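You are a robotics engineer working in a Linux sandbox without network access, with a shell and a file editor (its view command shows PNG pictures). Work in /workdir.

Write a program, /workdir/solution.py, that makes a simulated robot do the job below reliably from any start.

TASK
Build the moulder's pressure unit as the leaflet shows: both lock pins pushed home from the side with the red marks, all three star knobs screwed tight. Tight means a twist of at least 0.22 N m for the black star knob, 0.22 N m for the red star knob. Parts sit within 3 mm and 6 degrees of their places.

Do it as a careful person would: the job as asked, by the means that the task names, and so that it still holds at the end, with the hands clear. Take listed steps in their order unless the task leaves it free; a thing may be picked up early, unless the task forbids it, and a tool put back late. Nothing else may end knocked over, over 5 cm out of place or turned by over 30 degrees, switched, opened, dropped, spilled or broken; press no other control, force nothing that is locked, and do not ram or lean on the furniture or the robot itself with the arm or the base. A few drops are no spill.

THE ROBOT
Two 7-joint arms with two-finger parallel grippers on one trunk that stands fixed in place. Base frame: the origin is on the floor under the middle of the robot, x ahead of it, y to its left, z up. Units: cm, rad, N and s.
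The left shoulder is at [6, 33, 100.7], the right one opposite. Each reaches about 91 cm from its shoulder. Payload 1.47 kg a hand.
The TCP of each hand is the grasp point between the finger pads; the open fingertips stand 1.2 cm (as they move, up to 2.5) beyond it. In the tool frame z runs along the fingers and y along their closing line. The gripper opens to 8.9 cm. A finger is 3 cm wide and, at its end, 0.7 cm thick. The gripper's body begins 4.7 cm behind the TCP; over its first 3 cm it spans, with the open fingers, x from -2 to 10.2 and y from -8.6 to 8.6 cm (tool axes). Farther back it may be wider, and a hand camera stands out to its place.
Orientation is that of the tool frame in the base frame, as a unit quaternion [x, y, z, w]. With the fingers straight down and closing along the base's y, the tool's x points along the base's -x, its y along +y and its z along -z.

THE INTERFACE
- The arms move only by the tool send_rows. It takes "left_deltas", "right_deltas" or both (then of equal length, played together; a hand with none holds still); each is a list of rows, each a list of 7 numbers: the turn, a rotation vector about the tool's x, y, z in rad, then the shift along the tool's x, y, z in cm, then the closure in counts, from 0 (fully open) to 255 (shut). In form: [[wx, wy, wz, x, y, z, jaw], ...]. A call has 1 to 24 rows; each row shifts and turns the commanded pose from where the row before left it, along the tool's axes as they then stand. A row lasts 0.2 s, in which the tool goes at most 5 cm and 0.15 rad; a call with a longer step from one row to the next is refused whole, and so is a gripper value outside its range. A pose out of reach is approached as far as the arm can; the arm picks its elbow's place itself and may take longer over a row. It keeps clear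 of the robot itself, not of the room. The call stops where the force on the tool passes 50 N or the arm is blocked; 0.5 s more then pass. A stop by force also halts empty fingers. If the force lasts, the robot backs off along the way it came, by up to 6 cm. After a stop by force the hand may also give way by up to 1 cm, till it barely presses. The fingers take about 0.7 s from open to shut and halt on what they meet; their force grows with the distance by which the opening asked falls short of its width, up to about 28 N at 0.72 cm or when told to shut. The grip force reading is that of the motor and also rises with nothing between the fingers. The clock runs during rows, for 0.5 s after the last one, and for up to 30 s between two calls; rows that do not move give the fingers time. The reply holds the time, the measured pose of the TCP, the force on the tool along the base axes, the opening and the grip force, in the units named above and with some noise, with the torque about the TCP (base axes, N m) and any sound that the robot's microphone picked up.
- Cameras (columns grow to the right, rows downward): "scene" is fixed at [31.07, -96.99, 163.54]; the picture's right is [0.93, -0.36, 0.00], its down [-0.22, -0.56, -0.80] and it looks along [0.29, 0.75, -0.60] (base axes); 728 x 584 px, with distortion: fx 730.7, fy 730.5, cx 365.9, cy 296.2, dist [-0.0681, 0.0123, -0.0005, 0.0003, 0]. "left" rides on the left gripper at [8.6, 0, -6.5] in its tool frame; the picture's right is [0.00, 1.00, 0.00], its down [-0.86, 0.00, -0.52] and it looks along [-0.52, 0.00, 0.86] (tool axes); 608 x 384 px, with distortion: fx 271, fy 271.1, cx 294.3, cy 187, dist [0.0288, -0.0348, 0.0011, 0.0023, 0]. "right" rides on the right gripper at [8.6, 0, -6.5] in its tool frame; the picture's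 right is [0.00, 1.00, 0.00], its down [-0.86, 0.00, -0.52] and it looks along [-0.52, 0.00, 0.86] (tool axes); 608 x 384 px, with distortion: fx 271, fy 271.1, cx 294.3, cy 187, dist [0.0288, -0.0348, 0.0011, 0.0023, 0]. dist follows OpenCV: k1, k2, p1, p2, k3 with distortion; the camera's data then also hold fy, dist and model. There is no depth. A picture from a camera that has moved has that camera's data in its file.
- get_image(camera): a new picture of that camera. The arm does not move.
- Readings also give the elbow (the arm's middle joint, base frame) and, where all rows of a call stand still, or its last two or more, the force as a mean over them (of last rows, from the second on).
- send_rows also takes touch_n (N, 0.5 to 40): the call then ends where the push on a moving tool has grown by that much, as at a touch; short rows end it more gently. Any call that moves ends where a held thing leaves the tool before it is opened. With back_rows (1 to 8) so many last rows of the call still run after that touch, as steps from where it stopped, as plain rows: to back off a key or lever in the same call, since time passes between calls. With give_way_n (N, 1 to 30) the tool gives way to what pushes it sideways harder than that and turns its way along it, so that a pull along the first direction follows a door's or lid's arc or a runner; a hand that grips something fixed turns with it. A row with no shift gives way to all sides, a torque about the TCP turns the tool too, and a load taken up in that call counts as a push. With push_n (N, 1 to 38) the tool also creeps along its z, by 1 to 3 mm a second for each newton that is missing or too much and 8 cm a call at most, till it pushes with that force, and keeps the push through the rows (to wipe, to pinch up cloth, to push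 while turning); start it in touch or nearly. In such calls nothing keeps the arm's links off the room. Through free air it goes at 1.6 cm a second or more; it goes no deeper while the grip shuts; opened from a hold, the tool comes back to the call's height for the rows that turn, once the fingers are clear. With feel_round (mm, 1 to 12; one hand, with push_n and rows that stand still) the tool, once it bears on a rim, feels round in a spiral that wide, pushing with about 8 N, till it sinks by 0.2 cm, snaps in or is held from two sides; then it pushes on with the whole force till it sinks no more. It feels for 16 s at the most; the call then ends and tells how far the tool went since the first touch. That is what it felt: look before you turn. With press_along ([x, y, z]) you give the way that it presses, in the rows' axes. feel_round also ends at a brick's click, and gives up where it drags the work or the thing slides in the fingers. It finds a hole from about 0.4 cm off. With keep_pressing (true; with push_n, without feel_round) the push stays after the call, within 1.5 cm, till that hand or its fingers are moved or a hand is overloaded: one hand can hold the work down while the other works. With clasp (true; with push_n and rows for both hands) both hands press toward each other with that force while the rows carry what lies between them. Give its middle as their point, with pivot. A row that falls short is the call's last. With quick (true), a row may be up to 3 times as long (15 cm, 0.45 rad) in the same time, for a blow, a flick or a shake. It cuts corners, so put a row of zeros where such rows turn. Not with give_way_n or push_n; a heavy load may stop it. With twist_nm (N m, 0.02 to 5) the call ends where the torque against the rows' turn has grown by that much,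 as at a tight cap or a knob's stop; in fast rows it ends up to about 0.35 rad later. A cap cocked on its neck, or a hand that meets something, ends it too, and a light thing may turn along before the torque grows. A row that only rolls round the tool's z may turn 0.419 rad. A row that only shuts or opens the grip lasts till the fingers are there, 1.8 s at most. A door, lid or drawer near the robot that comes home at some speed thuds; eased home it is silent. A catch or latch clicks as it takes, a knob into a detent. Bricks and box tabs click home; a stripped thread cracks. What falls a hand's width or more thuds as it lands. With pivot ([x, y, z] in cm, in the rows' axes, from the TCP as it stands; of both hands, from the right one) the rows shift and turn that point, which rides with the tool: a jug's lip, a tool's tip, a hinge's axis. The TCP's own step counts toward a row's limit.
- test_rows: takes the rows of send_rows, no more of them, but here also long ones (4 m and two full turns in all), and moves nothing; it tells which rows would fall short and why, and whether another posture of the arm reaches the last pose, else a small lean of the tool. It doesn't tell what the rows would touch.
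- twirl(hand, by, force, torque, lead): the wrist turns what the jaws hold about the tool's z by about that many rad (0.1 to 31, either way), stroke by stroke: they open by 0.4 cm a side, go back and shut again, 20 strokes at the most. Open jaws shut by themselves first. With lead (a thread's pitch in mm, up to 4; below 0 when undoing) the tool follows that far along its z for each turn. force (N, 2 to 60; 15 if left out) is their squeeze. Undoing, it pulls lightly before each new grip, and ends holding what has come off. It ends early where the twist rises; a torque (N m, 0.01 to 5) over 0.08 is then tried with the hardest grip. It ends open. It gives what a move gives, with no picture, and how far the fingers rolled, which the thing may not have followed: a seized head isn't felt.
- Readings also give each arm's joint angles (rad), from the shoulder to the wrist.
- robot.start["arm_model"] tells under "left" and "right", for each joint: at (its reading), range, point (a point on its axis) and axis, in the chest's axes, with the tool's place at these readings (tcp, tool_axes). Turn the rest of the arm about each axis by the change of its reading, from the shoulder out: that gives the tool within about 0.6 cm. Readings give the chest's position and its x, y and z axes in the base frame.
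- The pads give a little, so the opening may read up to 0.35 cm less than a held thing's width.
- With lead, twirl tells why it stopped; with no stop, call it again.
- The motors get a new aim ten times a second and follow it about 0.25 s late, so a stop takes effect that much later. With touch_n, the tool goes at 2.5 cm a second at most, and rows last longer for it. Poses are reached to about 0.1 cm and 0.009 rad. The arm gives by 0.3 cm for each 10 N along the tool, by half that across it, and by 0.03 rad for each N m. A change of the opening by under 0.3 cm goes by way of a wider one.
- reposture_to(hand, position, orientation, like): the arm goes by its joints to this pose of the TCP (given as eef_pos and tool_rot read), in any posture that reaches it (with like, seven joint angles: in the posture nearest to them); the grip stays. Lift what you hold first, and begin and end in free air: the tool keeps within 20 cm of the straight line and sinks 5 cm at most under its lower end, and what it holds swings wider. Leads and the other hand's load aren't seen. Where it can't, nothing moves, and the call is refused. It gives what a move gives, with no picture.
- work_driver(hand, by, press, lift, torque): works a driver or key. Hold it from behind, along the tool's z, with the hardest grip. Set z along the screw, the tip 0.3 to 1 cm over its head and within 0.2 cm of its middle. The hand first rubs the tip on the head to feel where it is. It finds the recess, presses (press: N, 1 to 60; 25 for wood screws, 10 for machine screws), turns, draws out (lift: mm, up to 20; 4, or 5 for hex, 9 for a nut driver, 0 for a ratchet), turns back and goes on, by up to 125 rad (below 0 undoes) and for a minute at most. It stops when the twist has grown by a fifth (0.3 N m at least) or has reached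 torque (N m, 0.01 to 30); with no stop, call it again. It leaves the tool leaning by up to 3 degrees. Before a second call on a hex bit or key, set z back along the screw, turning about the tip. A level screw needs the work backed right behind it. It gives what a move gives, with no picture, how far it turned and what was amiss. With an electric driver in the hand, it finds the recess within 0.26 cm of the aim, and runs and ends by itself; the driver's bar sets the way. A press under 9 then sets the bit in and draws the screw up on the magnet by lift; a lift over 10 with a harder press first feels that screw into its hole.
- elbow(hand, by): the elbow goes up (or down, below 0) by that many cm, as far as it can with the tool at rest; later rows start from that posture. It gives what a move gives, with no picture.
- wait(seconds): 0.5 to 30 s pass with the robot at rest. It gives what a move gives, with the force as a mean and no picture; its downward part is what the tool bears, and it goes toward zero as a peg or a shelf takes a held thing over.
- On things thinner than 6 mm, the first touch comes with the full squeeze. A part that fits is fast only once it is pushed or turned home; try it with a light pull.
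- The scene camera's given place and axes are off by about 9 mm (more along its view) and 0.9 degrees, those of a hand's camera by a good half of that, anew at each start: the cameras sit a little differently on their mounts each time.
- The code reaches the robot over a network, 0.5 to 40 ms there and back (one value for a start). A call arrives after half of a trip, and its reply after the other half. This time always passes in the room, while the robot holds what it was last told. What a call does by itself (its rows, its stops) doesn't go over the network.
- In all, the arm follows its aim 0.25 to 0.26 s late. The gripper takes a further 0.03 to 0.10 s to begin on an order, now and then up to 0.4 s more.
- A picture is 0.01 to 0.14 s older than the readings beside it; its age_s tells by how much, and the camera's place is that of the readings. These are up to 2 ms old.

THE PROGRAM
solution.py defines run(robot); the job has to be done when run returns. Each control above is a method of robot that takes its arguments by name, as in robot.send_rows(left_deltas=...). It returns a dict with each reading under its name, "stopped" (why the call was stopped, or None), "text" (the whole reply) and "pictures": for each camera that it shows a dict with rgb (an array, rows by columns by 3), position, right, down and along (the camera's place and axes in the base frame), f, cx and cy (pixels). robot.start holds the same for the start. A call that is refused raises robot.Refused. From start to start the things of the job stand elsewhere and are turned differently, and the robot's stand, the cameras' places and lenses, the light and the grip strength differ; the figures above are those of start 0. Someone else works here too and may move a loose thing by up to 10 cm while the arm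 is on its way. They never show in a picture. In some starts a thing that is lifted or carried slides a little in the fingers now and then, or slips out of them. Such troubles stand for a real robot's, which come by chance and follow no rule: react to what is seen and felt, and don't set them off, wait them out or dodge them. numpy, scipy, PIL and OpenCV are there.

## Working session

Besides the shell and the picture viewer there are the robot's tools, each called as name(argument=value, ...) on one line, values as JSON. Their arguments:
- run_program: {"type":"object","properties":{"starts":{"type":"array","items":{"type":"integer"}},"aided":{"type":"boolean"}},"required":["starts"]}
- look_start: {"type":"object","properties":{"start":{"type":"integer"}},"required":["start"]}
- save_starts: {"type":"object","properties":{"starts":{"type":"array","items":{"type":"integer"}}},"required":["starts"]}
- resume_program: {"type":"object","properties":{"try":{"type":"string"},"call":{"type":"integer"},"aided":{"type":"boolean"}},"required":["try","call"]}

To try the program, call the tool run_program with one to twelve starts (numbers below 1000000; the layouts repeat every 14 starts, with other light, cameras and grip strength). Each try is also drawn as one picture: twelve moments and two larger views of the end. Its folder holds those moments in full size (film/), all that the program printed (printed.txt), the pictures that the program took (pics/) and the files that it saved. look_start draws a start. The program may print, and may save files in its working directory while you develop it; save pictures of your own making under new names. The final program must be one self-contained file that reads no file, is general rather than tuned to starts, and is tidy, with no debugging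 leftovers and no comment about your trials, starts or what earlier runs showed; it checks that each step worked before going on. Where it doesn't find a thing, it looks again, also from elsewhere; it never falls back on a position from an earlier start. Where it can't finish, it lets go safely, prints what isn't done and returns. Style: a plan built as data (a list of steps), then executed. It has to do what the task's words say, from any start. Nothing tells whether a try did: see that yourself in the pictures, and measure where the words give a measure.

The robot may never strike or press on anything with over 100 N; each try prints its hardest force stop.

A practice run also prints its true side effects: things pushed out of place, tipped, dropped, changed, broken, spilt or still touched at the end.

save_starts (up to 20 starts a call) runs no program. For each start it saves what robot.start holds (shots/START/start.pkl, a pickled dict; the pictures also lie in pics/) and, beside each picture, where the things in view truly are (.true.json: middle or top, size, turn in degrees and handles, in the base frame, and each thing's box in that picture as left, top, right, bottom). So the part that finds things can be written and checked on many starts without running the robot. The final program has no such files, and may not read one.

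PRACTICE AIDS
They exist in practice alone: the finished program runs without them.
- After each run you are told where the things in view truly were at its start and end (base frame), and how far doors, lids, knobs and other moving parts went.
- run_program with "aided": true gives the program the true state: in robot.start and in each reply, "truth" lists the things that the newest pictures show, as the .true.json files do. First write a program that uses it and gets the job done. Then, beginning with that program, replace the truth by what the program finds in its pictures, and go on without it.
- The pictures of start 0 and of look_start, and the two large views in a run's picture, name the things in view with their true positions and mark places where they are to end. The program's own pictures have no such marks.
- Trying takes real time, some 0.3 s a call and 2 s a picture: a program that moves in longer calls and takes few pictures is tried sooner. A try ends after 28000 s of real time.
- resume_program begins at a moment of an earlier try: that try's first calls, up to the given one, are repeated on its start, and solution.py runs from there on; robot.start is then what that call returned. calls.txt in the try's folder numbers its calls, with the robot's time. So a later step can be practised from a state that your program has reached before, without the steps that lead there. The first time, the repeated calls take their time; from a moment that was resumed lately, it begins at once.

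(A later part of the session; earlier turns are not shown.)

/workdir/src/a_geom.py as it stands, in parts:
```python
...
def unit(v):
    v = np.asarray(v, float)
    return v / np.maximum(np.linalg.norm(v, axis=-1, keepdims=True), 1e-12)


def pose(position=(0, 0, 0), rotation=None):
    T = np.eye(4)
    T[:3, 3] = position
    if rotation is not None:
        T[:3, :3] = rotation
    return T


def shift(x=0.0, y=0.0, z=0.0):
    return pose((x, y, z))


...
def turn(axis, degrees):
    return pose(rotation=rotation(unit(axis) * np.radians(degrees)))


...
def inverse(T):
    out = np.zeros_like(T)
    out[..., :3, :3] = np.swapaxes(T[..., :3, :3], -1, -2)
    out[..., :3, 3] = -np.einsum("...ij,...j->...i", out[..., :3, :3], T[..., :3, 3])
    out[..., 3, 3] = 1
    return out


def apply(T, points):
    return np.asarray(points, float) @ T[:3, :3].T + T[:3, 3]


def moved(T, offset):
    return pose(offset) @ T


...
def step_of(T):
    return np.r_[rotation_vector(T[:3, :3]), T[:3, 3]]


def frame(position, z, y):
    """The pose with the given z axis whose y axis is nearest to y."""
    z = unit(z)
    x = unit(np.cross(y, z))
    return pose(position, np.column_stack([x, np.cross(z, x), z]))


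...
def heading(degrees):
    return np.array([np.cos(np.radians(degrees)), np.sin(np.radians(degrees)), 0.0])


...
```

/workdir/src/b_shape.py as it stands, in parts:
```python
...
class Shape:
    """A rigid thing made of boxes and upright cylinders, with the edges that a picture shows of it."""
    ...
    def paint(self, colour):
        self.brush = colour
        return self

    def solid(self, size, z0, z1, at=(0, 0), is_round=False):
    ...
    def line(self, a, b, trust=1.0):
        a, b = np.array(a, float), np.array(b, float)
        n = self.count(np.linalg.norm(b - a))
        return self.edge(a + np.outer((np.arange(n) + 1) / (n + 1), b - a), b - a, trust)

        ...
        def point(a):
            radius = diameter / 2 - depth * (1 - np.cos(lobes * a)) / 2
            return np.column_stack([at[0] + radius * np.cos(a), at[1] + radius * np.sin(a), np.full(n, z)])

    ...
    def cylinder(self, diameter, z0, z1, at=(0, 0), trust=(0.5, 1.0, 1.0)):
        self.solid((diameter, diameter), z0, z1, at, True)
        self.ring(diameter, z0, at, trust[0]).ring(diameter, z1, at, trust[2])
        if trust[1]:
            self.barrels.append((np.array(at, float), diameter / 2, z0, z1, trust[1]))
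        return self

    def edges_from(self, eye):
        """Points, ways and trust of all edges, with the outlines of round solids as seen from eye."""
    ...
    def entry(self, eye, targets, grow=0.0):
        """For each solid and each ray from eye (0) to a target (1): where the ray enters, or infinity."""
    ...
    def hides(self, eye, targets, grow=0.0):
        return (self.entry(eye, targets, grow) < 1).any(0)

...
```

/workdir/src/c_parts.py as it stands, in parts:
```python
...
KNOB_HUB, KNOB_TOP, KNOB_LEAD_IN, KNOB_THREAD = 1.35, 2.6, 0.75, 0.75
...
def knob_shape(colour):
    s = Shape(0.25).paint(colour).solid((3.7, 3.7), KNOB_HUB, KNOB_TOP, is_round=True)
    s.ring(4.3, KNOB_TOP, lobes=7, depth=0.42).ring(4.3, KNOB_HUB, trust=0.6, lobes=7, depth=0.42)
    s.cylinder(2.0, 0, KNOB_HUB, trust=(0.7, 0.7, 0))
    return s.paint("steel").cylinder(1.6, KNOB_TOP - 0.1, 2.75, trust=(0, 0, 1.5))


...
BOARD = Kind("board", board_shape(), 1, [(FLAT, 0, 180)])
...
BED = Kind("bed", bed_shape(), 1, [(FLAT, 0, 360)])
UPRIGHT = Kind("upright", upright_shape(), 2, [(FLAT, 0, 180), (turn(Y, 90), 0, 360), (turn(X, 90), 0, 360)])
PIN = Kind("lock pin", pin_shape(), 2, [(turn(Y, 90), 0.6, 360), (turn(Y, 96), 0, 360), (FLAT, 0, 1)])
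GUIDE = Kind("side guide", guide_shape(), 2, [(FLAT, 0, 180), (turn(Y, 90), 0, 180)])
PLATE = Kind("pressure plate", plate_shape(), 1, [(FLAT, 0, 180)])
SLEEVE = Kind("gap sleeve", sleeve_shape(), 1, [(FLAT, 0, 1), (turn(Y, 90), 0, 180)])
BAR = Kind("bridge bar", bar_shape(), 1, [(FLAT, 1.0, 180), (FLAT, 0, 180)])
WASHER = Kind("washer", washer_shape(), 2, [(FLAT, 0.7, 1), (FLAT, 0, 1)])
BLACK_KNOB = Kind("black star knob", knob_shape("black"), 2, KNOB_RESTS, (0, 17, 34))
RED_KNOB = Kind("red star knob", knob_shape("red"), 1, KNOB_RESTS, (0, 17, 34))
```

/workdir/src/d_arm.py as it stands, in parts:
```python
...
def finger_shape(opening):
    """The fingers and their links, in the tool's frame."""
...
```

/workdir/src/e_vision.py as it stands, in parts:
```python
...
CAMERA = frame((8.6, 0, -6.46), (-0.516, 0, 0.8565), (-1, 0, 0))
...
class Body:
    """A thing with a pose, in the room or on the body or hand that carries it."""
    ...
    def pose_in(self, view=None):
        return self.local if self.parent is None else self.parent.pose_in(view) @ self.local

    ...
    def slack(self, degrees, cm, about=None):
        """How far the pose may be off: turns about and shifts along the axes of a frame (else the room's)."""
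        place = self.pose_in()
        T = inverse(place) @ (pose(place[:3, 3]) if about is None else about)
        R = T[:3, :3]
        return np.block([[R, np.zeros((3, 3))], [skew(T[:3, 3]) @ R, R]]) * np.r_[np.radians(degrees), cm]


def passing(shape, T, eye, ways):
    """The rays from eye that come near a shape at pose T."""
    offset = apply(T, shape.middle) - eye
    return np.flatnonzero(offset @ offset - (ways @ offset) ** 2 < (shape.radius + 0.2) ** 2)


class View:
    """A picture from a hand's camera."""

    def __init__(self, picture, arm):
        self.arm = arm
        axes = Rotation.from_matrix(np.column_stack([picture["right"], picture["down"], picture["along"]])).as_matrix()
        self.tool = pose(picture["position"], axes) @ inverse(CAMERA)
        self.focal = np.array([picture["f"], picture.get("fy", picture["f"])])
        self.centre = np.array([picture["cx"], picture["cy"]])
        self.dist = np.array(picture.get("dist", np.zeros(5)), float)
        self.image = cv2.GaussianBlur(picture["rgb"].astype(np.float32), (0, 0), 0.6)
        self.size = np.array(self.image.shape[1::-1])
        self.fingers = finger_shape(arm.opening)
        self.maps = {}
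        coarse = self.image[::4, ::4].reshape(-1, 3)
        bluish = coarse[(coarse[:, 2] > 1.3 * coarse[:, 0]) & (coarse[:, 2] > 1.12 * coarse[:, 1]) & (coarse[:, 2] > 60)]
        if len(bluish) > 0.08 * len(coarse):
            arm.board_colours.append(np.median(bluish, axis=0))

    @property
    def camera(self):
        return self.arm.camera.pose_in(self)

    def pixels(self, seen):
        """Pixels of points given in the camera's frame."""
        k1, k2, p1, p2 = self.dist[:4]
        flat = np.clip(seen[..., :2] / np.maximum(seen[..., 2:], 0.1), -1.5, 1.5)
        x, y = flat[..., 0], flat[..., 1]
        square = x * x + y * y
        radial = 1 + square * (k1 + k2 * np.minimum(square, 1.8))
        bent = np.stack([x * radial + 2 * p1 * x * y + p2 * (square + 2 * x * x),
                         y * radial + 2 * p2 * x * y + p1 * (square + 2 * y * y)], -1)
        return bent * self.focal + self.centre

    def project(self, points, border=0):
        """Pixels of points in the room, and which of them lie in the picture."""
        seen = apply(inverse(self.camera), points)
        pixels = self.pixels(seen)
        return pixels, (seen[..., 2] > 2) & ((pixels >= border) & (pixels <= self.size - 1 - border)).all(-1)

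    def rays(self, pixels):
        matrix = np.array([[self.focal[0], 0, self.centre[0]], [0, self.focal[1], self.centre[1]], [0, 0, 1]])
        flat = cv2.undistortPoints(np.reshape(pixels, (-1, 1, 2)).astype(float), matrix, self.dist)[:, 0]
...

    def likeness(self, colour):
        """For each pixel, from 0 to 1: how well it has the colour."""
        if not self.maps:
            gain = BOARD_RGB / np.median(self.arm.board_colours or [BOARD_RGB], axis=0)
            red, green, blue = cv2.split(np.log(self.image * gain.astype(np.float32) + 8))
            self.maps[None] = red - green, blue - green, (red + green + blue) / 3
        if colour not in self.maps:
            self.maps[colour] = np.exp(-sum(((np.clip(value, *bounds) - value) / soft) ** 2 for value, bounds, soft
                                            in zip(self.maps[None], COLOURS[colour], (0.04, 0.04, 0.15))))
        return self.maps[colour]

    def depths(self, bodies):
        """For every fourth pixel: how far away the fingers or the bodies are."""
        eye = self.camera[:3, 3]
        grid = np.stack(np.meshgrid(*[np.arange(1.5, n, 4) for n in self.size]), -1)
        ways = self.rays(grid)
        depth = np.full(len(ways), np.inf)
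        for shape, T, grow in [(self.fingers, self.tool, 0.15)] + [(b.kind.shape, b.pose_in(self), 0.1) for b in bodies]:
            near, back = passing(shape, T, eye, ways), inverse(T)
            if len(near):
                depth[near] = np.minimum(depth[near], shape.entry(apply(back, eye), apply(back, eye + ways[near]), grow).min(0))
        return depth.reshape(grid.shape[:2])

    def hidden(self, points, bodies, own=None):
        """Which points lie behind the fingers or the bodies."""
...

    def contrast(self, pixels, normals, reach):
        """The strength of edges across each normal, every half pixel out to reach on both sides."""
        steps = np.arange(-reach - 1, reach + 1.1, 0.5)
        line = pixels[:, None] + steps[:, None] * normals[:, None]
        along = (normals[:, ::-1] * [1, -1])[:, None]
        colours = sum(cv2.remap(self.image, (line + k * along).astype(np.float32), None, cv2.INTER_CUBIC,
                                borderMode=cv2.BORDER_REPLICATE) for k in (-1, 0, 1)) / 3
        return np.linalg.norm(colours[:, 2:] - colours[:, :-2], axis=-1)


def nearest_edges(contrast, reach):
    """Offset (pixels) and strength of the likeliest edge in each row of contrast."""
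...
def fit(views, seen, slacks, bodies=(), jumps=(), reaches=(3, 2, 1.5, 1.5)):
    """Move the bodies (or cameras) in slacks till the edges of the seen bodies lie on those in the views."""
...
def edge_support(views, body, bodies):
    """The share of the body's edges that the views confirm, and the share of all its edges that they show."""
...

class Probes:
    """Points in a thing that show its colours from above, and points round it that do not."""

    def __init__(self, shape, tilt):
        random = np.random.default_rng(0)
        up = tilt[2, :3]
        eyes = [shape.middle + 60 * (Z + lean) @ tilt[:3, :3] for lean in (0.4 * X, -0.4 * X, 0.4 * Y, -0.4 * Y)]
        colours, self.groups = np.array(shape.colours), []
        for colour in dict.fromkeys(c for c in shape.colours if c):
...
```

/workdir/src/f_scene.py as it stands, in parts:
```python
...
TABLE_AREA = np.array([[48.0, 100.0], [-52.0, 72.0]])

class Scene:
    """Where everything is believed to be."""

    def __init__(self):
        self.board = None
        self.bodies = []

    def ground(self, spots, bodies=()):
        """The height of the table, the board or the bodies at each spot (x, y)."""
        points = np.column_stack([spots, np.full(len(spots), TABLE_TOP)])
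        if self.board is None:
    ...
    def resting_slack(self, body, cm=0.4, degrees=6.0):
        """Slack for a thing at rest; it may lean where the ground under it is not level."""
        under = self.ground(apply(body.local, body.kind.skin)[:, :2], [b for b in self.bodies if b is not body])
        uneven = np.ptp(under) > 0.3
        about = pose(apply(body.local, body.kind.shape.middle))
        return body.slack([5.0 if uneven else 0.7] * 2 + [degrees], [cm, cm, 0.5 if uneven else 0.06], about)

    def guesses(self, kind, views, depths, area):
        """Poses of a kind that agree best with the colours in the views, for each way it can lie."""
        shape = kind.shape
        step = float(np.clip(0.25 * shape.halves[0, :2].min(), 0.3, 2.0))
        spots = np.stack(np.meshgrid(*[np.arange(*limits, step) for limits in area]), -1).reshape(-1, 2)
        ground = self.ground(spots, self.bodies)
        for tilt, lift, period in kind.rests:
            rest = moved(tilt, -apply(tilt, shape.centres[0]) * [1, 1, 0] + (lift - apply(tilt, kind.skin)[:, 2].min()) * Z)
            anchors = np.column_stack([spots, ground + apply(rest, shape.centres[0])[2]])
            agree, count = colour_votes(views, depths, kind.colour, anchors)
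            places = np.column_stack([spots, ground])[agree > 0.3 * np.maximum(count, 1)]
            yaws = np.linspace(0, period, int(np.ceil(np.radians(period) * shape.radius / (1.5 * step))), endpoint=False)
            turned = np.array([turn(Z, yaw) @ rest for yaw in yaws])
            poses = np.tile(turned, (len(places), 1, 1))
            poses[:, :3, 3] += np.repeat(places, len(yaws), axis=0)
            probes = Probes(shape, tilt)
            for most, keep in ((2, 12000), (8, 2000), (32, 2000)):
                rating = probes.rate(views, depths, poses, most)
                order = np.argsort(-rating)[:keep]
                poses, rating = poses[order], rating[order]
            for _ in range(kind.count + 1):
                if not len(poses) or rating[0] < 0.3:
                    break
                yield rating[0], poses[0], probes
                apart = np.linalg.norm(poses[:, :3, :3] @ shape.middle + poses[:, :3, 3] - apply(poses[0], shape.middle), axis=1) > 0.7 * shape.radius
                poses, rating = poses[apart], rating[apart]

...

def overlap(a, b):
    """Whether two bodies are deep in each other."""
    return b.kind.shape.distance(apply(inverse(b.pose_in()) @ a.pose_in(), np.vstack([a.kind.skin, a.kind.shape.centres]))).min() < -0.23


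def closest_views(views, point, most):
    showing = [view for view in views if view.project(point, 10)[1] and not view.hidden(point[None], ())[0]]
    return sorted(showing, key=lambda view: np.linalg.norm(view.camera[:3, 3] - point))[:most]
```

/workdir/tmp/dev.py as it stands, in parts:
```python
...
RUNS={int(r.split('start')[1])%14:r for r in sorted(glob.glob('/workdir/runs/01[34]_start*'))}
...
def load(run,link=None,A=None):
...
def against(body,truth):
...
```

View /workdir/tmp/a.png

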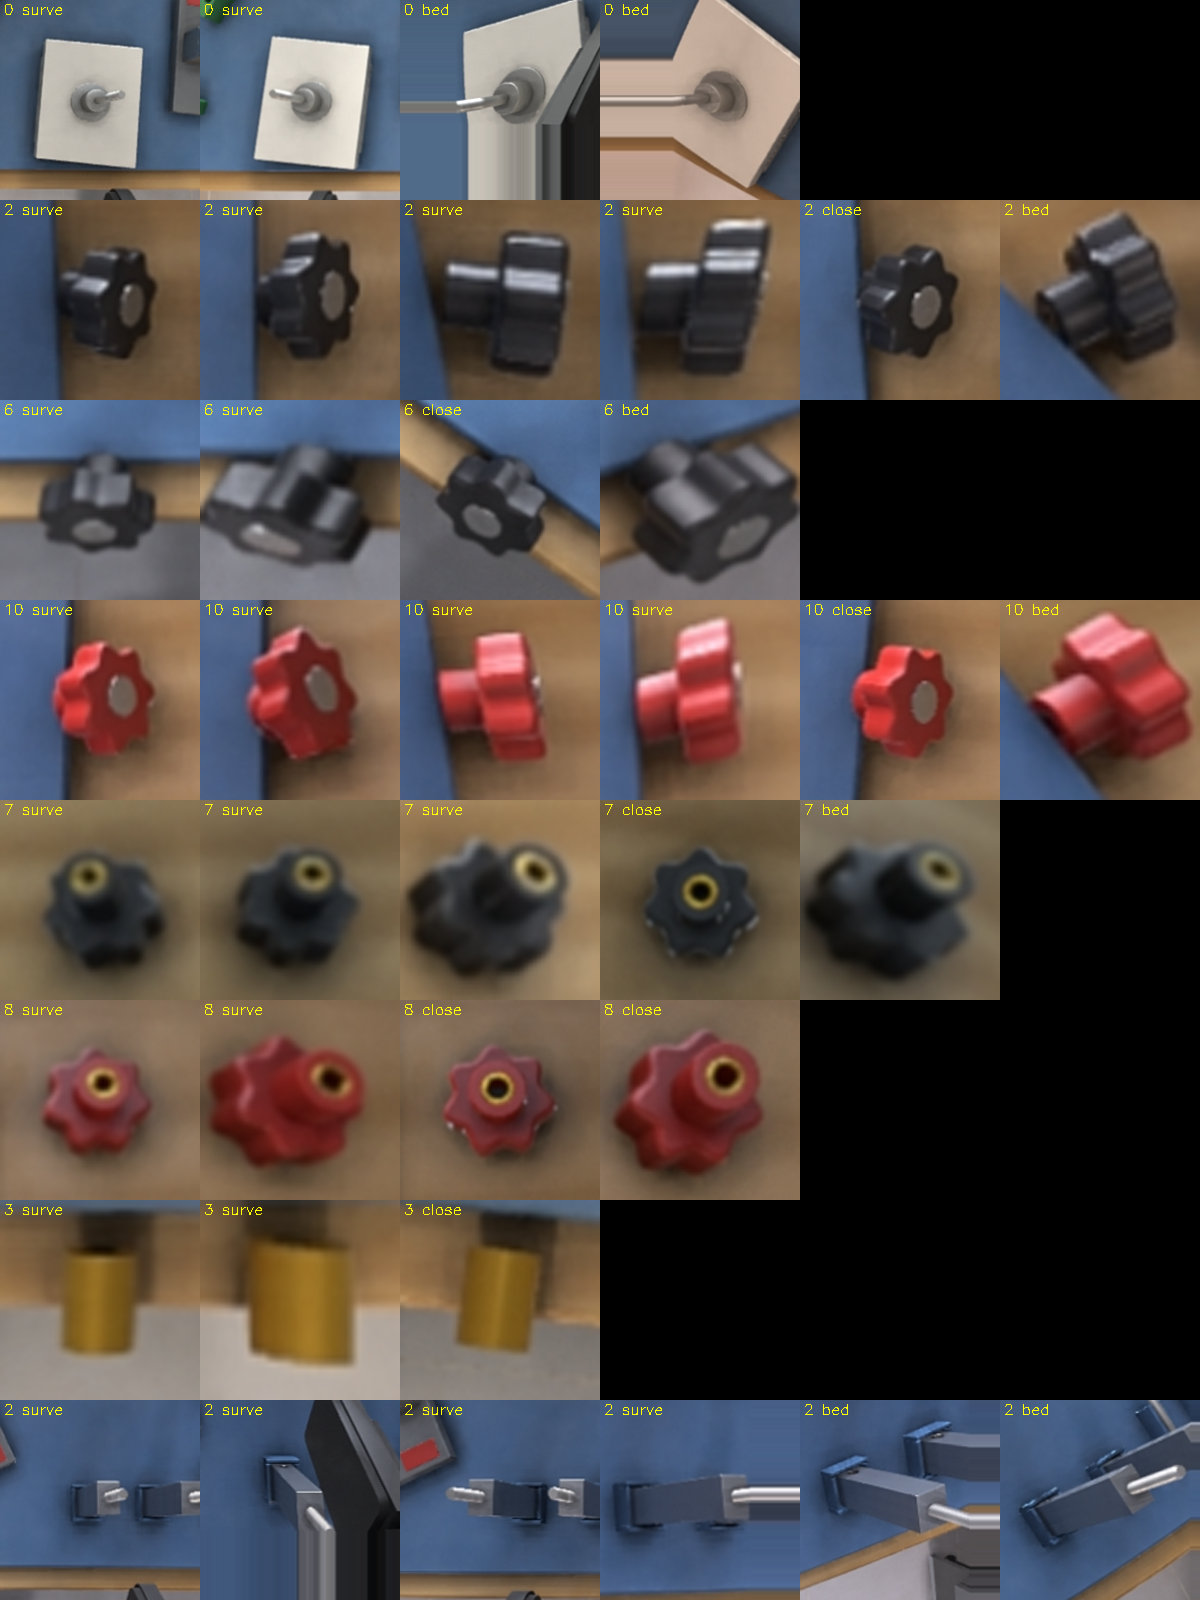

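```bash
cd /workdir; python3 - <<'E'
s=open('/workdir/src/e_vision.py').read()
a=s.index('class View:'); b=s.index('    def likeness(')
s=s[:a]+'''class View:
    """A picture from a hand's camera, with the lens's distortion taken out."""

    def __init__(self, picture, arm):
        self.arm = arm
        axes = Rotation.from_matrix(np.column_stack([picture["right"], picture["down"], picture["along"]])).as_matrix()
        self.tool = pose(picture["position"], axes) @ inverse(CAMERA)
        self.focal = np.array([picture["f"], picture.get("fy", picture["f"])])
        self.centre = np.array([picture["cx"], picture["cy"]])
        self.size = np.array(picture["rgb"].shape[1::-1])
        matrix = np.vstack([np.column_stack([np.diag(self.focal), self.centre]), Z])
        maps = cv2.initUndistortRectifyMap(matrix, np.array(picture.get("dist", np.zeros(5)), float), None, matrix,
                                           tuple(map(int, self.size)), cv2.CV_32FC1)
        smooth = cv2.GaussianBlur(picture["rgb"].astype(np.float32), (0, 0), 0.6)
        self.image = np.maximum(cv2.remap(smooth, *maps, cv2.INTER_LANCZOS4, borderMode=cv2.BORDER_REPLICATE), 0)
        self.fingers = finger_shape(arm.opening)
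        self.maps = {}
        coarse = self.image[::4, ::4].reshape(-1, 3)
        bluish = coarse[(coarse[:, 2] > 1.3 * coarse[:, 0]) & (coarse[:, 2] > 1.12 * coarse[:, 1]) & (coarse[:, 2] > 60)]
        if len(bluish) > 0.08 * len(coarse):
            arm.board_colours.append(np.median(bluish, axis=0))

    @property
    def camera(self):
        return self.arm.camera.pose_in(self)

    def project(self, points, border=0):
        """Pixels and depths of points (n, 3) in the room, and which of them lie in the picture."""
        back = inverse(self.camera)
        seen = back[:3, :3] @ points.T + back[:3, 3:]
        column, row = pixels = seen[:2] / np.maximum(seen[2], 0.1) * self.focal[:, None] + self.centre[:, None]
        inside = (np.minimum(column, row) >= border) & (column <= self.size[0] - 1 - border) & (row <= self.size[1] - 1 - border)
        return pixels.T, seen[2], inside & (seen[2] > 2)

'''+s[b:]
a=s.index('    def depths('); b=s.index('    def contrast(')
s=s[:a]+'''    def meet(self, targets, bodies, own=None):
        """Where the ray to each target (1) first meets the fingers or the bodies, or infinity."""
        eye = self.camera[:3, 3]
        first, ways = np.full(len(targets), np.inf), unit(targets - eye)
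        things = [(self.fingers, self.tool, 0.1)] + [(b.kind.shape, b.pose_in(self), -0.03 if b is own else 0.06) for b in bodies]
        for shape, T, grow in things:
            near = passing(shape, T, eye, ways)
            if len(near):
                back = inverse(T)
                first[near] = np.minimum(first[near], shape.entry(apply(back, eye), apply(back, targets[near]), grow).min(0))
        return first

    def depths(self, bodies):
        """For every fourth pixel: the depth of the fingers or the bodies."""
        grid = np.stack(np.meshgrid(*[np.arange(1.5, n + 1.5, 4) for n in self.size]), -1)
        flat = (grid.reshape(-1, 2) - self.centre) / self.focal
        return self.meet(apply(self.camera, np.column_stack([flat, np.ones(len(flat))])), bodies).reshape(grid.shape[:2])

    def edges(self, body, bodies):
        """The body's edges that show: points in the room, pixels, normals in the picture, trust, and the
        change of each edge's place (pixels along its normal) with a shift of its point."""
        T, camera = body.pose_in(self), self.camera
        points, ways, trust = body.kind.shape.edges_from(apply(inverse(T), camera[:3, 3]))
        points, ways = apply(T, points), ways @ T[:3, :3].T
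        pixels, depth, keep = self.project(points, 5)
        keep[keep] = self.meet(points[keep], {body, *bodies}, body) > 1
        pixels, depth = pixels[keep], depth[keep]
        flow = (camera[:3, :2] * self.focal - camera[:3, 2:] * (pixels - self.centre)[:, None]) / depth[:, None, None]
        normals = unit(np.einsum("ni,nij->nj", ways[keep], flow))[:, ::-1] * [-1, 1]
        return points[keep], pixels, normals, trust[keep], np.einsum("nij,nj->ni", flow, normals)

'''+s[b:]
a=s.index('class Probes:')
s=s[:a]+'''def spread_out(points, count):
    """So many of the points, each as far as can be from those before it."""
    picked, apart = [], np.linalg.norm(points - points.mean(0), axis=1)
    for _ in range(count):
        picked.append(points[apart.argmax()])
        distance = np.linalg.norm(points - picked[-1], axis=1)
        apart = distance if len(picked) == 1 else np.minimum(apart, distance)
    return np.array(picked)


class Probes:
    """Points in a thing that show its colours from above, and points round it that do not."""

    def __init__(self, shape, up):
        random = np.random.default_rng(0)
        above = frame(shape.middle, up, up[[1, 2, 0]] * [1, -1, 1] + 0.01)
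        eyes = apply(above, [[24, 0, 60], [-24, 0, 60], [0, 24, 60], [0, -24, 60]])
        margin = 0.3 + 0.025 * shape.radius
        colours, self.groups = np.array(shape.colours), []
        for colour in dict.fromkeys(c for c in shape.colours if c):
            pick = random.choice(np.flatnonzero(colours == colour), 800)
            points = shape.centres[pick] + np.maximum(shape.halves[pick] - 0.6 * margin, 0.05) * random.uniform(-1, 1, (800, 3))
            points = points[shape.distance(points) < -0.6 * np.minimum(margin, shape.halves[pick].min(1))]
            for eye in eyes:
                points = points[colours[shape.entry(eye, points).argmin(0)] == colour]
            if len(points) > 20:
                self.groups.append((colour, spread_out(points, 12 if self.groups else 32), 1.0 if self.groups else 2.0))
        points = shape.middle + ((shape.high - shape.low) / 2 + 1.6 * margin) * random.uniform(-1, 1, (4000, 3))
        points = points[shape.distance(points) < 1.6 * margin]
        self.around = spread_out(points[~shape.hides(shape.middle + 900 * up, points - 20 * up, margin)], 32)

    def rate(self, sights, poses, most=32):
        """How well the colours agree with the thing lying at each of the poses, up to 1."""
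        def share(colour, points):
            return sights.share(colour, points[:most] @ poses[:, :3, :3].transpose(0, 2, 1) + poses[:, None, :3, 3])

        inside = np.average([share(colour, points) for colour, points, _ in self.groups], 0, [weight for *_, weight in self.groups])
        return inside * (1 - 0.8 * share(self.groups[0][0], self.around))


class Sights:
    """Views, with what the known bodies hide in them."""

    def __init__(self, views, bodies):
        self.views, self.depths = views, [np.minimum(view.depths(bodies), 45) for view in views]

    def share(self, colour, points):
        """For each row of points (n, m, 3): their mean likeness to the colour, as far as they show."""
        flat = points.reshape(-1, 3)
        agree, count = np.zeros((2, len(flat)))
        for view, limit in zip(self.views, self.depths):
            pixels, depth, inside = view.project(flat)
            column, row = (pixels[inside] + 0.5).astype(int).T
            shown = depth[inside] < limit[row // 4, column // 4]
            agree[inside] += shown * view.likeness(colour)[row, column]
            count[inside] += shown
        agree, count = agree.reshape(points.shape[:2]), count.reshape(points.shape[:2])
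        return (agree / np.maximum(count, 1)).sum(1) / np.maximum((count > 0).sum(1), 0.7 * points.shape[1])
'''
open('/workdir/src/e_vision.py','w').write(s)

s=open('/workdir/src/f_scene.py').read()
a=s.index('    def guesses('); b=s.index('def overlap(')
s=s[:a]+'''    def guesses(self, kind, rest, probes, sights, area):
        """Poses of a kind, lying in one way, that agree best with the colours in the views."""
        shape, (tilt, lift, period) = kind.shape, rest
        narrow = shape.halves[0, :2].min()
        step = float(np.clip(0.25 * narrow, 0.3, 2.0))
        spots = np.stack(np.meshgrid(*[np.arange(*limits, step) for limits in area]), -1).reshape(-1, 2)
        places = np.column_stack([spots, self.ground(spots, self.bodies)])
        laid = moved(tilt, -apply(tilt, shape.centres[0]) * [1, 1, 0] + (lift - apply(tilt, kind.skin)[:, 2].min()) * Z)
        ring, anchor = np.array([heading(72 * k) for k in range(5)]), apply(laid, shape.centres[0])
        rating = sights.share(kind.colour, places[:, None] + anchor + 0.6 * narrow * ring)
        places, rating = places[rating > 0.3], rating[rating > 0.3]
        rating *= 1.1 - sights.share(kind.colour, places[:, None] + anchor + (shape.radius + 0.5) * ring)
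        places = places[np.argsort(-rating)[:1200]]
        yaws = np.linspace(0, period, int(np.ceil(np.radians(period) * shape.radius / (1.7 * step))), endpoint=False)
        poses = np.tile([turn(Z, yaw) @ laid for yaw in yaws], (len(places), 1, 1))
        poses[:, :3, 3] += np.repeat(places, len(yaws), axis=0)
        for most, keep in ((2, 6000), (8, 1200), (32, 1200)):
            rating = probes.rate(sights, poses, most)
            order = np.argsort(-rating)[:keep]
            poses, rating = poses[order], rating[order]
        while len(poses) and rating[0] > 0.25:
            yield poses[0]
            apart = np.linalg.norm((poses - poses[0])[:, :3] @ np.r_[shape.centres[0], 1], axis=1) > narrow + 0.5
            poses, rating = poses[apart], rating[apart]

    def search(self, kind, count, views, area=TABLE_AREA):
        """Up to so many things of a kind, other than the known ones, that the views show; the surest first."""
        sights, tried, best = Sights(views, self.bodies), [], []
        for rest in kind.rests:
            probes = Probes(kind.shape, rest[0][2, :3])
            for T in itertools.islice(self.guesses(kind, rest, probes, sights, area), count + 2):
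                near = closest_views(views, T[:3, 3], 4)
                for spin in kind.spins:
                    body = Body(kind, T @ turn(Z, spin))
                    fit(near, [body], {body: self.resting_slack(body)}, self.bodies, jumps=(7, 4), reaches=(2, 1.5, 1.5))
                    body.note = edge_support(near, body, self.bodies)[0], probes.rate(sights, body.local[None])[0]
                    body.rating = body.note[0] * np.sqrt(body.note[1])
                    tried.append(body)
                best = []
                for body in sorted(tried, key=lambda b: -b.rating):
                    if body.rating > LIKELY and not any(overlap(body, other) for other in self.bodies + best):
                        best.append(body)
                if sum(body.rating > SURE for body in best) >= count:
                    return best[:count]
        return best[:count]


'''+s[b:]
s=s.replace('''    showing = [view for view in views if view.project(point, 10)[1] and not view.hidden(point[None], ())[0]]''','''    showing = [view for view in views if view.project(point[None], 10)[2][0] and view.meet(point[None], ())[0] > 1]''')
s=s.replace("\n\nclass Scene","LIKELY, SURE = 0.2, 0.55\n\n\nclass Scene",1).replace("]])\n\nLIKELY","]])\nLIKELY")
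open('/workdir/src/f_scene.py','w').write(s)

s=open('/workdir/src/c_parts.py').read()
s=s.replace('''    s = Shape(0.25).paint(colour).solid((3.7, 3.7), KNOB_HUB, KNOB_TOP, is_round=True)
''','''    s = Shape(0.25).paint(colour).solid((3.4, 3.4), KNOB_HUB, KNOB_TOP, is_round=True)
    for lobe in range(7):
        s.cylinder(0.9, KNOB_HUB, KNOB_TOP, 1.69 * heading(lobe * 360 / 7)[:2], (0, 0.5, 0))
''').replace("trust=(0.7, 0.7, 0))\n    return s.paint(\"steel\")","trust=(0.7, 0.7, 0)).ring(1.3, 0, trust=1.5)\n    return s.paint(\"steel\")")
open('/workdir/src/c_parts.py','w').write(s)
E
cat > tmp/t4.py <<'E'
exec(open('/workdir/tmp/dev.py').read())
M=pickle.load(open('tmp/mounts.pkl','rb'))
for L in eval(sys.argv[1]):
    A,V,truth=load(RUNS[L])
    for s in A: A[s].camera.local=M[L,s]
    S=Scene(); t=[t for t in truth if 'board' in t['name']][0]; S.board=Body(BOARD,pose([*t['centre'][:2],75])@turn(Z,t['yaw']))
    vs=[v for v in V if v.tag=='survey']; out=[]; T0=time.time()
    for k in (BED,PLATE,BAR,GUIDE,UPRIGHT,PIN,RED_KNOB,BLACK_KNOB,WASHER,SLEEVE):
        t0=time.time(); F=S.search(k,k.count,vs); dt=time.time()-t0
        o=k.name.split()[0][:5]+' '
        if len(F)<k.count: o+='MISSING '
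        for b in F:
            e,tl,tt,yw=against(b,truth)
            o+=f"{b.rating:.2f} "
            if np.abs(e).max()>0.2 or abs(tl-tt)>2.5 or abs(yw)>1.5 or b.rating<0.5: o+=f"<{np.array(b.note)} e{e} t{tl:.0f}/{tt} y{yw:.1f}> "
        if dt>2.5: o+='%.0fs '%dt
        out.append(o); S.bodies+=F
    print(L,'%.0fs'%(time.time()-T0),''.join(out),flush=True)
E
export OMP_NUM_THREADS=1 OPENBLAS_NUM_THREADS=1; python3 tmp/t4.py 'range(0,7)' > tmp/o1 & python3 tmp/t4.py 'range(7,14)' > tmp/o2; wait; cat tmp/o1 tmp/o2
```

```text
0 22s bed 0.48 <[0.54 0.79] e[-0.55  0.07  0.02] t1/0 y0.2> press 0.43 <[0.46 0.89] e[-0.13 -0.06  0.07] t1/0 y-0.7> bridg 0.24 <[0.26 0.9 ] e[0.48 0.01 0.03] t0/0 y-0.4> side 0.45 <[0.47 0.91] e[ 0.07 -0.02  0.04] t1/0 y-0.6> 0.33 <[0.37 0.79] e[ 0.19  0.25 -0.24] t90/0 y-22.9> uprig 0.38 <[0.47 0.65] e[0.08 0.   0.02] t1/0 y1.7> 0.27 <[0.34 0.63] e[0.15 0.   0.07] t1/0 y-0.9> 4s lock 0.63 0.58 red 0.50 6s black 0.57 0.57 washe 0.55 0.54 gap 0.45 <[0.51 0.77] e[0.06 0.01 0.03] t0/0 y0.0> 
1 15s bed 0.74 press 0.39 <[0.41 0.89] e[-0.26 -0.01  0.06] t1/0 y0.1> bridg 0.20 <[0.21 0.92] e[ 0.83  0.04 -0.95] t0/0 y-0.3> side 0.71 0.55 uprig 0.36 <[0.47 0.61] e[-0.04  0.09  0.02] t0/0 y-3.2> 0.21 <[0.26 0.67] e[0.31 0.15 0.12] t0/0 y-13.4> 4s lock 0.67 0.66 red 0.59 black 0.60 0.58 washe 0.56 0.51 gap 0.50 <[0.62 0.65] e[0.   0.04 0.04] t0/0 y0.0> 
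2 22s bed 0.77 press 0.24 <[0.26 0.83] e[ 0.35  0.51 -0.65] t5/5 y-0.8> bridg MISSING side 0.62 0.50 <[0.56 0.79] e[ 0.03 -0.02  0.02] t1/0 y-0.2> uprig 0.32 <[0.4  0.61] e[-0.18 -0.03  0.07] t1/0 y-2.4> 0.21 <[0.28 0.57] e[-10.24  46.5   -4.9 ] t90/0 y-77.8> 3s lock 0.66 0.63 red 0.64 black 0.64 0.34 <[0.42 0.67] e[-0.28  0.44  0.43] t86/49 y0.0> 8s washe 0.62 0.57 gap 0.34 <[0.39 0.78] e[-0.09  0.05  0.07] t1/0 y0.0> 
3 18s bed 0.66 press 0.55 bridg MISSING 3s side 0.68 0.35 <[0.36 0.91] e[-0.01  0.13 -0.94] t4/6 y-0.8> uprig 0.35 <[0.44 0.65] e[0.   0.05 0.03] t1/0 y1.3> 0.22 <[0.29 0.61] e[-0.28  0.05  0.04] t0/0 y0.6> 4s lock 0.64 0.61 red 0.60 black 0.63 0.60 washe 0.62 0.60 gap 0.54 <[0.56 0.92] e[ 0.24  0.02 -0.  ] t90/90 y0.0> 
4 36s bed 0.52 <[0.54 0.93] e[-0.22 -0.01  0.01] t1/0 y-0.5> press 0.57 bridg MISSING 3s side 0.68 0.60 uprig 0.37 <[0.47 0.61] e[-0.1  -0.02  0.02] t0/0 y0.8> 0.21 <[0.26 0.64] e[-0.12 -0.28  0.06] t0/0 y-19.3> 5s lock 0.65 0.61 red 0.46 <[0.55 0.7 ] e[0.03 0.02 0.13] t0/0 y0.0> 9s black 0.55 0.52 11s washe 0.58 0.56 gap 0.22 <[0.24 0.79] e[-0.43  0.17  0.27] t1/0 y0.0> 
5 40s bed 0.65 press 0.68 bridg 0.21 <[0.23 0.88] e[ 0.46 -0.04  0.06] t0/0 y-0.2> side 0.55 0.44 <[0.49 0.81] e[-0.05 -0.04 -0.03] t0/0 y0.0> uprig MISSING 5s lock 0.60 0.49 <[0.56 0.77] e[-0.09  0.01 -0.03] t90/90 y0.0> 3s red 0.44 <[0.52 0.71] e[0.21 0.06 0.05] t1/0 y0.0> 9s black 0.57 0.44 <[0.51 0.76] e[0.15 0.04 0.09] t1/0 y0.0> 13s washe 0.50 0.46 <[0.57 0.66] e[-0.02 -0.03  0.06] t0/0 y0.0> gap 0.45 <[0.59 0.6 ] e[-0.01 -0.05  0.05] t0/0 y0.0> 
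6 39s bed 0.56 <[0.6  0.87] e[-0.25  0.08  0.  ] t1/0 y-0.4> press 0.31 <[0.36 0.72] e[-0.4   0.04 -0.02] t2/0 y0.1> bridg MISSING 3s side 0.57 0.49 <[0.5  0.98] e[-0.05  0.03 -0.  ] t0/0 y0.9> 3s uprig 0.35 <[0.45 0.61] e[0.13 0.04 0.05] t1/0 y1.1> 0.25 <[0.34 0.57] e[ 1.83 15.9  -2.65] t89/0 y33.4> 6s lock 0.59 0.59 red 0.52 <[0.63 0.67] e[0.28 0.17 0.08] t0/0 y0.0> 10s black 0.61 0.28 <[0.35 0.65] e[-0.42  0.17 -0.43] t176/52 y0.0> 9s washe 0.56 0.51 gap 0.52 
7 28s bed 0.70 press 0.50 <[0.52 0.89] e[-0.16 -0.01 -0.07] t1/0 y-0.0> bridg 0.22 <[0.24 0.84] e[ 0.54  0.02 -0.82] t1/0 y-2.8> side 0.62 0.50 uprig 0.26 <[0.35 0.58] e[-0.12  0.01  0.06] t0/0 y-2.4> 0.24 <[0.31 0.6 ] e[0.03 0.02 0.06] t1/0 y0.1> 4s lock 0.64 0.62 red 0.47 <[0.57 0.69] e[0.08 0.05 0.1 ] t1/0 y0.0> 7s black 0.46 <[0.51 0.8 ] e[0.11 0.04 0.05] t0/0 y0.0> 0.28 <[0.35 0.64] e[-0.7   0.02  0.07] t179/180 y0.0> 7s washe 0.51 0.47 <[0.51 0.85] e[0.13 0.01 0.05] t0/0 y0.0> gap 0.49 <[0.58 0.73] e[0.02 0.04 0.07] t0/0 y0.0> 
8 27s bed 0.70 press 0.38 <[0.41 0.86] e[ 0.74 -0.09  0.02] t1/0 y-0.2> bridg 0.27 <[0.27 0.94] e[0.41 0.02 0.02] t0/0 y-0.2> side 0.57 0.37 <[0.4  0.88] e[ 0.17  0.37 -0.86] t4/6 y-1.3> uprig 0.29 <[0.37 0.6 ] e[0.12 0.04 0.03] t0/0 y-0.5> 0.25 <[0.31 0.67] e[12.03 26.27 -2.89] t90/0 y88.4> 4s lock 0.62 0.58 red 0.34 <[0.43 0.6 ] e[-0.88  0.89  0.73] t91/180 y0.0> 6s black 0.54 0.53 8s washe 0.55 0.51 gap 0.45 <[0.53 0.75] e[ 0.07 -0.    0.01] t0/0 y0.0> 
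9 25s bed 0.73 press 0.38 <[0.39 0.94] e[-0.18 -0.05  0.02] t1/0 y0.2> bridg 0.23 <[0.27 0.74] e[-32.19  -9.09  -1.  ] t1/0 y0.0> side 0.68 0.48 <[0.49 0.96] e[ 0.05 -0.04 -0.02] t1/0 y0.7> uprig 0.44 <[0.55 0.66] e[-0.03 -0.    0.01] t0/0 y-0.7> 0.26 <[0.33 0.62] e[-0.09 -0.04 -0.01] t0/0 y-3.3> 5s lock 0.64 0.63 red 0.59 black 0.49 <[0.56 0.75] e[ 0.27 -0.03  0.01] t1/0 y0.0> 0.48 <[0.54 0.81] e[0.08 0.03 0.03] t0/0 y0.0> 9s washe 0.54 0.53 3s gap 0.56 
10 40s bed 0.69 press 0.63 bridg 0.49 <[0.52 0.88] e[-0.01  0.02  0.03] t0/0 y-0.7> 3s side 0.60 0.44 <[0.48 0.81] e[ 0.26 -0.01 -0.32] t3/10 y4.1> 3s uprig 0.49 <[0.59 0.71] e[0.03 0.08 0.03] t1/0 y-0.3> 0.39 <[0.49 0.62] e[0.   0.   0.03] t0/0 y0.4> 6s lock 0.69 0.64 red 0.48 <[0.61 0.62] e[ 0.1   0.15 -0.29] t54/52 y0.0> 10s black 0.68 0.41 <[0.47 0.77] e[ 0.33  0.13 -0.17] t1/0 y0.0> 11s washe 0.46 <[0.54 0.75] e[0.06 0.07 0.03] t0/0 y0.0> 0.44 <[0.5  0.77] e[0.   0.15 0.03] t0/0 y0.0> gap 0.43 <[0.52 0.67] e[-0.03  0.06  0.04] t0/0 y0.0> 
11 42s bed 0.53 <[0.56 0.91] e[ 0.05 -0.08 -0.21] t2/0 y-0.3> press 0.49 <[0.5  0.95] e[ 0.14 -0.01 -0.  ] t1/0 y-0.3> bridg MISSING 3s side MISSING 0.25 <[0.27 0.82] e[ 0.19  0.25 -0.88] t3/8 y-3.1> 3s uprig 0.40 <[0.49 0.68] e[-0.03  0.    0.01] t0/0 y0.7> 0.32 <[0.42 0.59] e[-0.    0.02  0.04] t0/0 y0.7> 5s lock 0.67 0.64 red 0.52 10s black 0.55 0.55 13s washe 0.54 0.51 3s gap 0.45 <[0.53 0.74] e[0.06 0.01 0.02] t0/0 y0.0> 
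12 40s bed 0.41 <[0.47 0.76] e[ 0.93 -0.02 -0.04] t0/0 y0.0> press 0.50 bridg MISSING 3s side 0.56 0.48 <[0.52 0.84] e[0.05 0.04 0.01] t1/0 y-0.7> 3s uprig 0.43 <[0.54 0.66] e[ 0.02 -0.04  0.02] t0/0 y0.0> 0.23 <[0.3  0.59] e[0.02 0.01 0.07] t0/0 y-11.7> 6s lock 0.66 0.65 red 0.47 <[0.58 0.67] e[0.02 0.09 0.  ] t0/0 y0.0> 8s black 0.49 <[0.56 0.78] e[0.1  0.01 0.09] t0/0 y0.0> 0.47 <[0.55 0.72] e[ 0.06  0.08 -0.02] t1/0 y0.0> 12s washe 0.57 0.56 gap 0.41 <[0.48 0.73] e[0.01 0.01 0.07] t0/0 y0.0> 
13 27s bed 0.73 press 0.58 bridg MISSING 3s side 0.68 0.49 <[0.54 0.8 ] e[-0.13 -0.   -0.02] t9/11 y-1.8> 3s uprig MISSING 5s lock 0.64 0.60 red 0.59 black 0.58 0.53 9s washe 0.58 0.53 gap 0.56 
```

```bash
cd /workdir; export OMP_NUM_THREADS=1 OPENBLAS_NUM_THREADS=1; cp tmp/mounts.pkl tmp/mounts_old.pkl; python3 tmp/t1.py | head -6; python3 - <<'E'
import pickle
P=pickle.load(open('/workdir/runs/014_start14/pics.pkl','rb')); print(P[0]['dist'],P[0]['model'],P[-1]['dist'],P[-1]['f'])
import cv2; print(cv2.__version__)
E
```

```text
0 l 6 mount [ 0.06 -0.33 -0.31] [ 0.16 -0.45  0.12] bed [-0.05  0.02  0.32] [-0.41 -0.28  0.19] res [0.54 0.87 0.91 0.56 0.64 0.4 ] 0.4s
0 r 6 mount [ 0.03 -0.05  0.34] [ 0.39 -0.01 -0.02] bed [-0.18  0.35  0.58] [-0.3  -0.37  0.15] res [0.88 0.53 0.59 0.76 1.03 0.6 ] 0.4s
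1 l 6 mount [-0.28  0.49  0.03] [-0.21 -0.17 -0.3 ] bed [-0.06 -0.07  1.96] [ 0.25 -0.18  0.17] res [1.07 1.01 1.14 0.9  0.96 1.36] 0.3s
1 r 6 mount [ 0.7   0.21 -0.97] [-0.16  0.22  0.1 ] bed [-0.02 -0.2   2.31] [-0.34 -0.34 -0.07] res [0.65 1.03 0.83 1.22 1.02 0.96] 0.4s
2 l 6 mount [1.41 0.58 1.07] [0.04 0.91 0.02] bed [ 0.02 -0.01 -0.16] [ 0.34 -0.24  0.01] res [0.75 0.35 0.72 0.87 0.59 1.11] 0.4s
2 r 6 mount [ 0.69  0.98 -0.51] [-0.22  0.19 -0.23] bed [ 0.05 -0.14  0.31] [0.12 0.01 0.07] res [0.43 0.96 0.81 0.65 0.88 0.52] 0.4s
[ 0.0288 -0.0348  0.0011  0.0023  0.    ] radial [ 0.0288 -0.0348  0.0011  0.0023  0.    ] 271.0
4.12.0
```

```bash
cd /workdir; cp tmp/mounts_old.pkl tmp/mounts.pkl; cat > tmp/t6.py <<'E'
exec(open('/workdir/tmp/dev.py').read())
M=pickle.load(open('tmp/mounts.pkl','rb')); L=1
A,V,truth=load(RUNS[L])
for s in A: A[s].camera.local=M[L,s]
t=[t for t in truth if 'bed' in t['name']][0]
b=Body(BED,pose([*t['centre'][:2],75])@turn(Z,t['yaw'])@shift(0,0.1,0))
v=V[1]; P,px,n,tr,g=v.edges(b,[]); o,s=nearest_edges(v.contrast(px,n,3),3); print(np.median(np.abs(o[tr>1])))
d=np.array([0.01,0.02,-0.01]); print(((v.project(P+d)[0]-px)*n).sum(1)[:5],(g@d)[:5], np.abs(n[:5]))
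im=np.ascontiguousarray(cv2.resize(v.image[...,::-1],None,fx=2,fy=2).astype('u1'))
for u,k in zip(px,n): cv2.line(im,tuple((u*2+.5).astype(int)),tuple((u*2+.5+6*k).astype(int)),(0,255,255))
cv2.imwrite('tmp/a.png',im[:500,300:1100])
E
python3 tmp/t6.py
```

```text
0.37653231993317604
[-0.22 -0.22 -0.22 -0.22 -0.22] [-0.22 -0.22 -0.22 -0.22 -0.22] [[1. 0.]
 [1. 0.]
 [1. 0.]
 [1. 0.]
 [1. 0.]]
```

```bash
cd /workdir; cat >> tmp/t6.py <<'E'
for v in V[:8]:
    P,px,n,tr,g=v.edges(b,[])
    if len(px)<20: continue
    o,s=nearest_edges(v.contrast(px,n,3),3); d=np.array([0.01,0.02,-0.01]); print(v.tag,len(px),np.median(np.abs(o[tr>1])),np.abs(((v.project(P+d)[0]-px)*n).sum(1)-(g@d)).max())
T0=b.local
for k in range(4):
    fit(V[4:8],[b],{b:b.slack([0,0,3],[1,1,0])},reaches=(3,)); print(step_of(inverse(T0)@b.local))
E
python3 tmp/t6.py; sed -n '/def contrast/,/def nearest/p' src/e_vision.py
```

```text
0.37653231993317604
[-0.22 -0.22 -0.22 -0.22 -0.22] [-0.22 -0.22 -0.22 -0.22 -0.22] [[1. 0.]
 [1. 0.]
 [1. 0.]
 [1. 0.]
 [1. 0.]]
survey 177 0.3691674545407295 0.07594592948630774
survey 368 0.37653231993317604 0.14443738616818397
survey 277 0.3905688598752022 0.08359328644518321
survey 150 0.7787487804889679 0.11012315910605133
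bed 352 0.40823327004909515 0.32610308254745285
bed 359 0.5355448853224516 0.40756521702605847
bed 358 0.3719402961432934 0.9031044670983271
bed 369 0.27327489107847214 1.1998945347153636
[ 0.    0.   -0.   -0.04  0.    0.  ]
[ 0.    0.   -0.   -0.03  0.    0.  ]
[ 0.    0.   -0.   -0.03  0.    0.  ]
[ 0.    0.   -0.   -0.03  0.    0.  ]
    def contrast(self, pixels, normals, reach):
        """The strength of edges across each normal, every half pixel out to reach on both sides."""
        steps = np.arange(-reach - 1, reach + 1.1, 0.5)
        line = pixels[:, None] + steps[:, None] * normals[:, None]
        along = (normals[:, ::-1] * [1, -1])[:, None]
        colours = sum(cv2.remap(self.image, (line + k * along).astype(np.float32), None, cv2.INTER_CUBIC,
                                borderMode=cv2.BORDER_REPLICATE) for k in (-1, 0, 1)) / 3
        return np.linalg.norm(colours[:, 2:] - colours[:, :-2], axis=-1)


def nearest_edges(contrast, reach):
```

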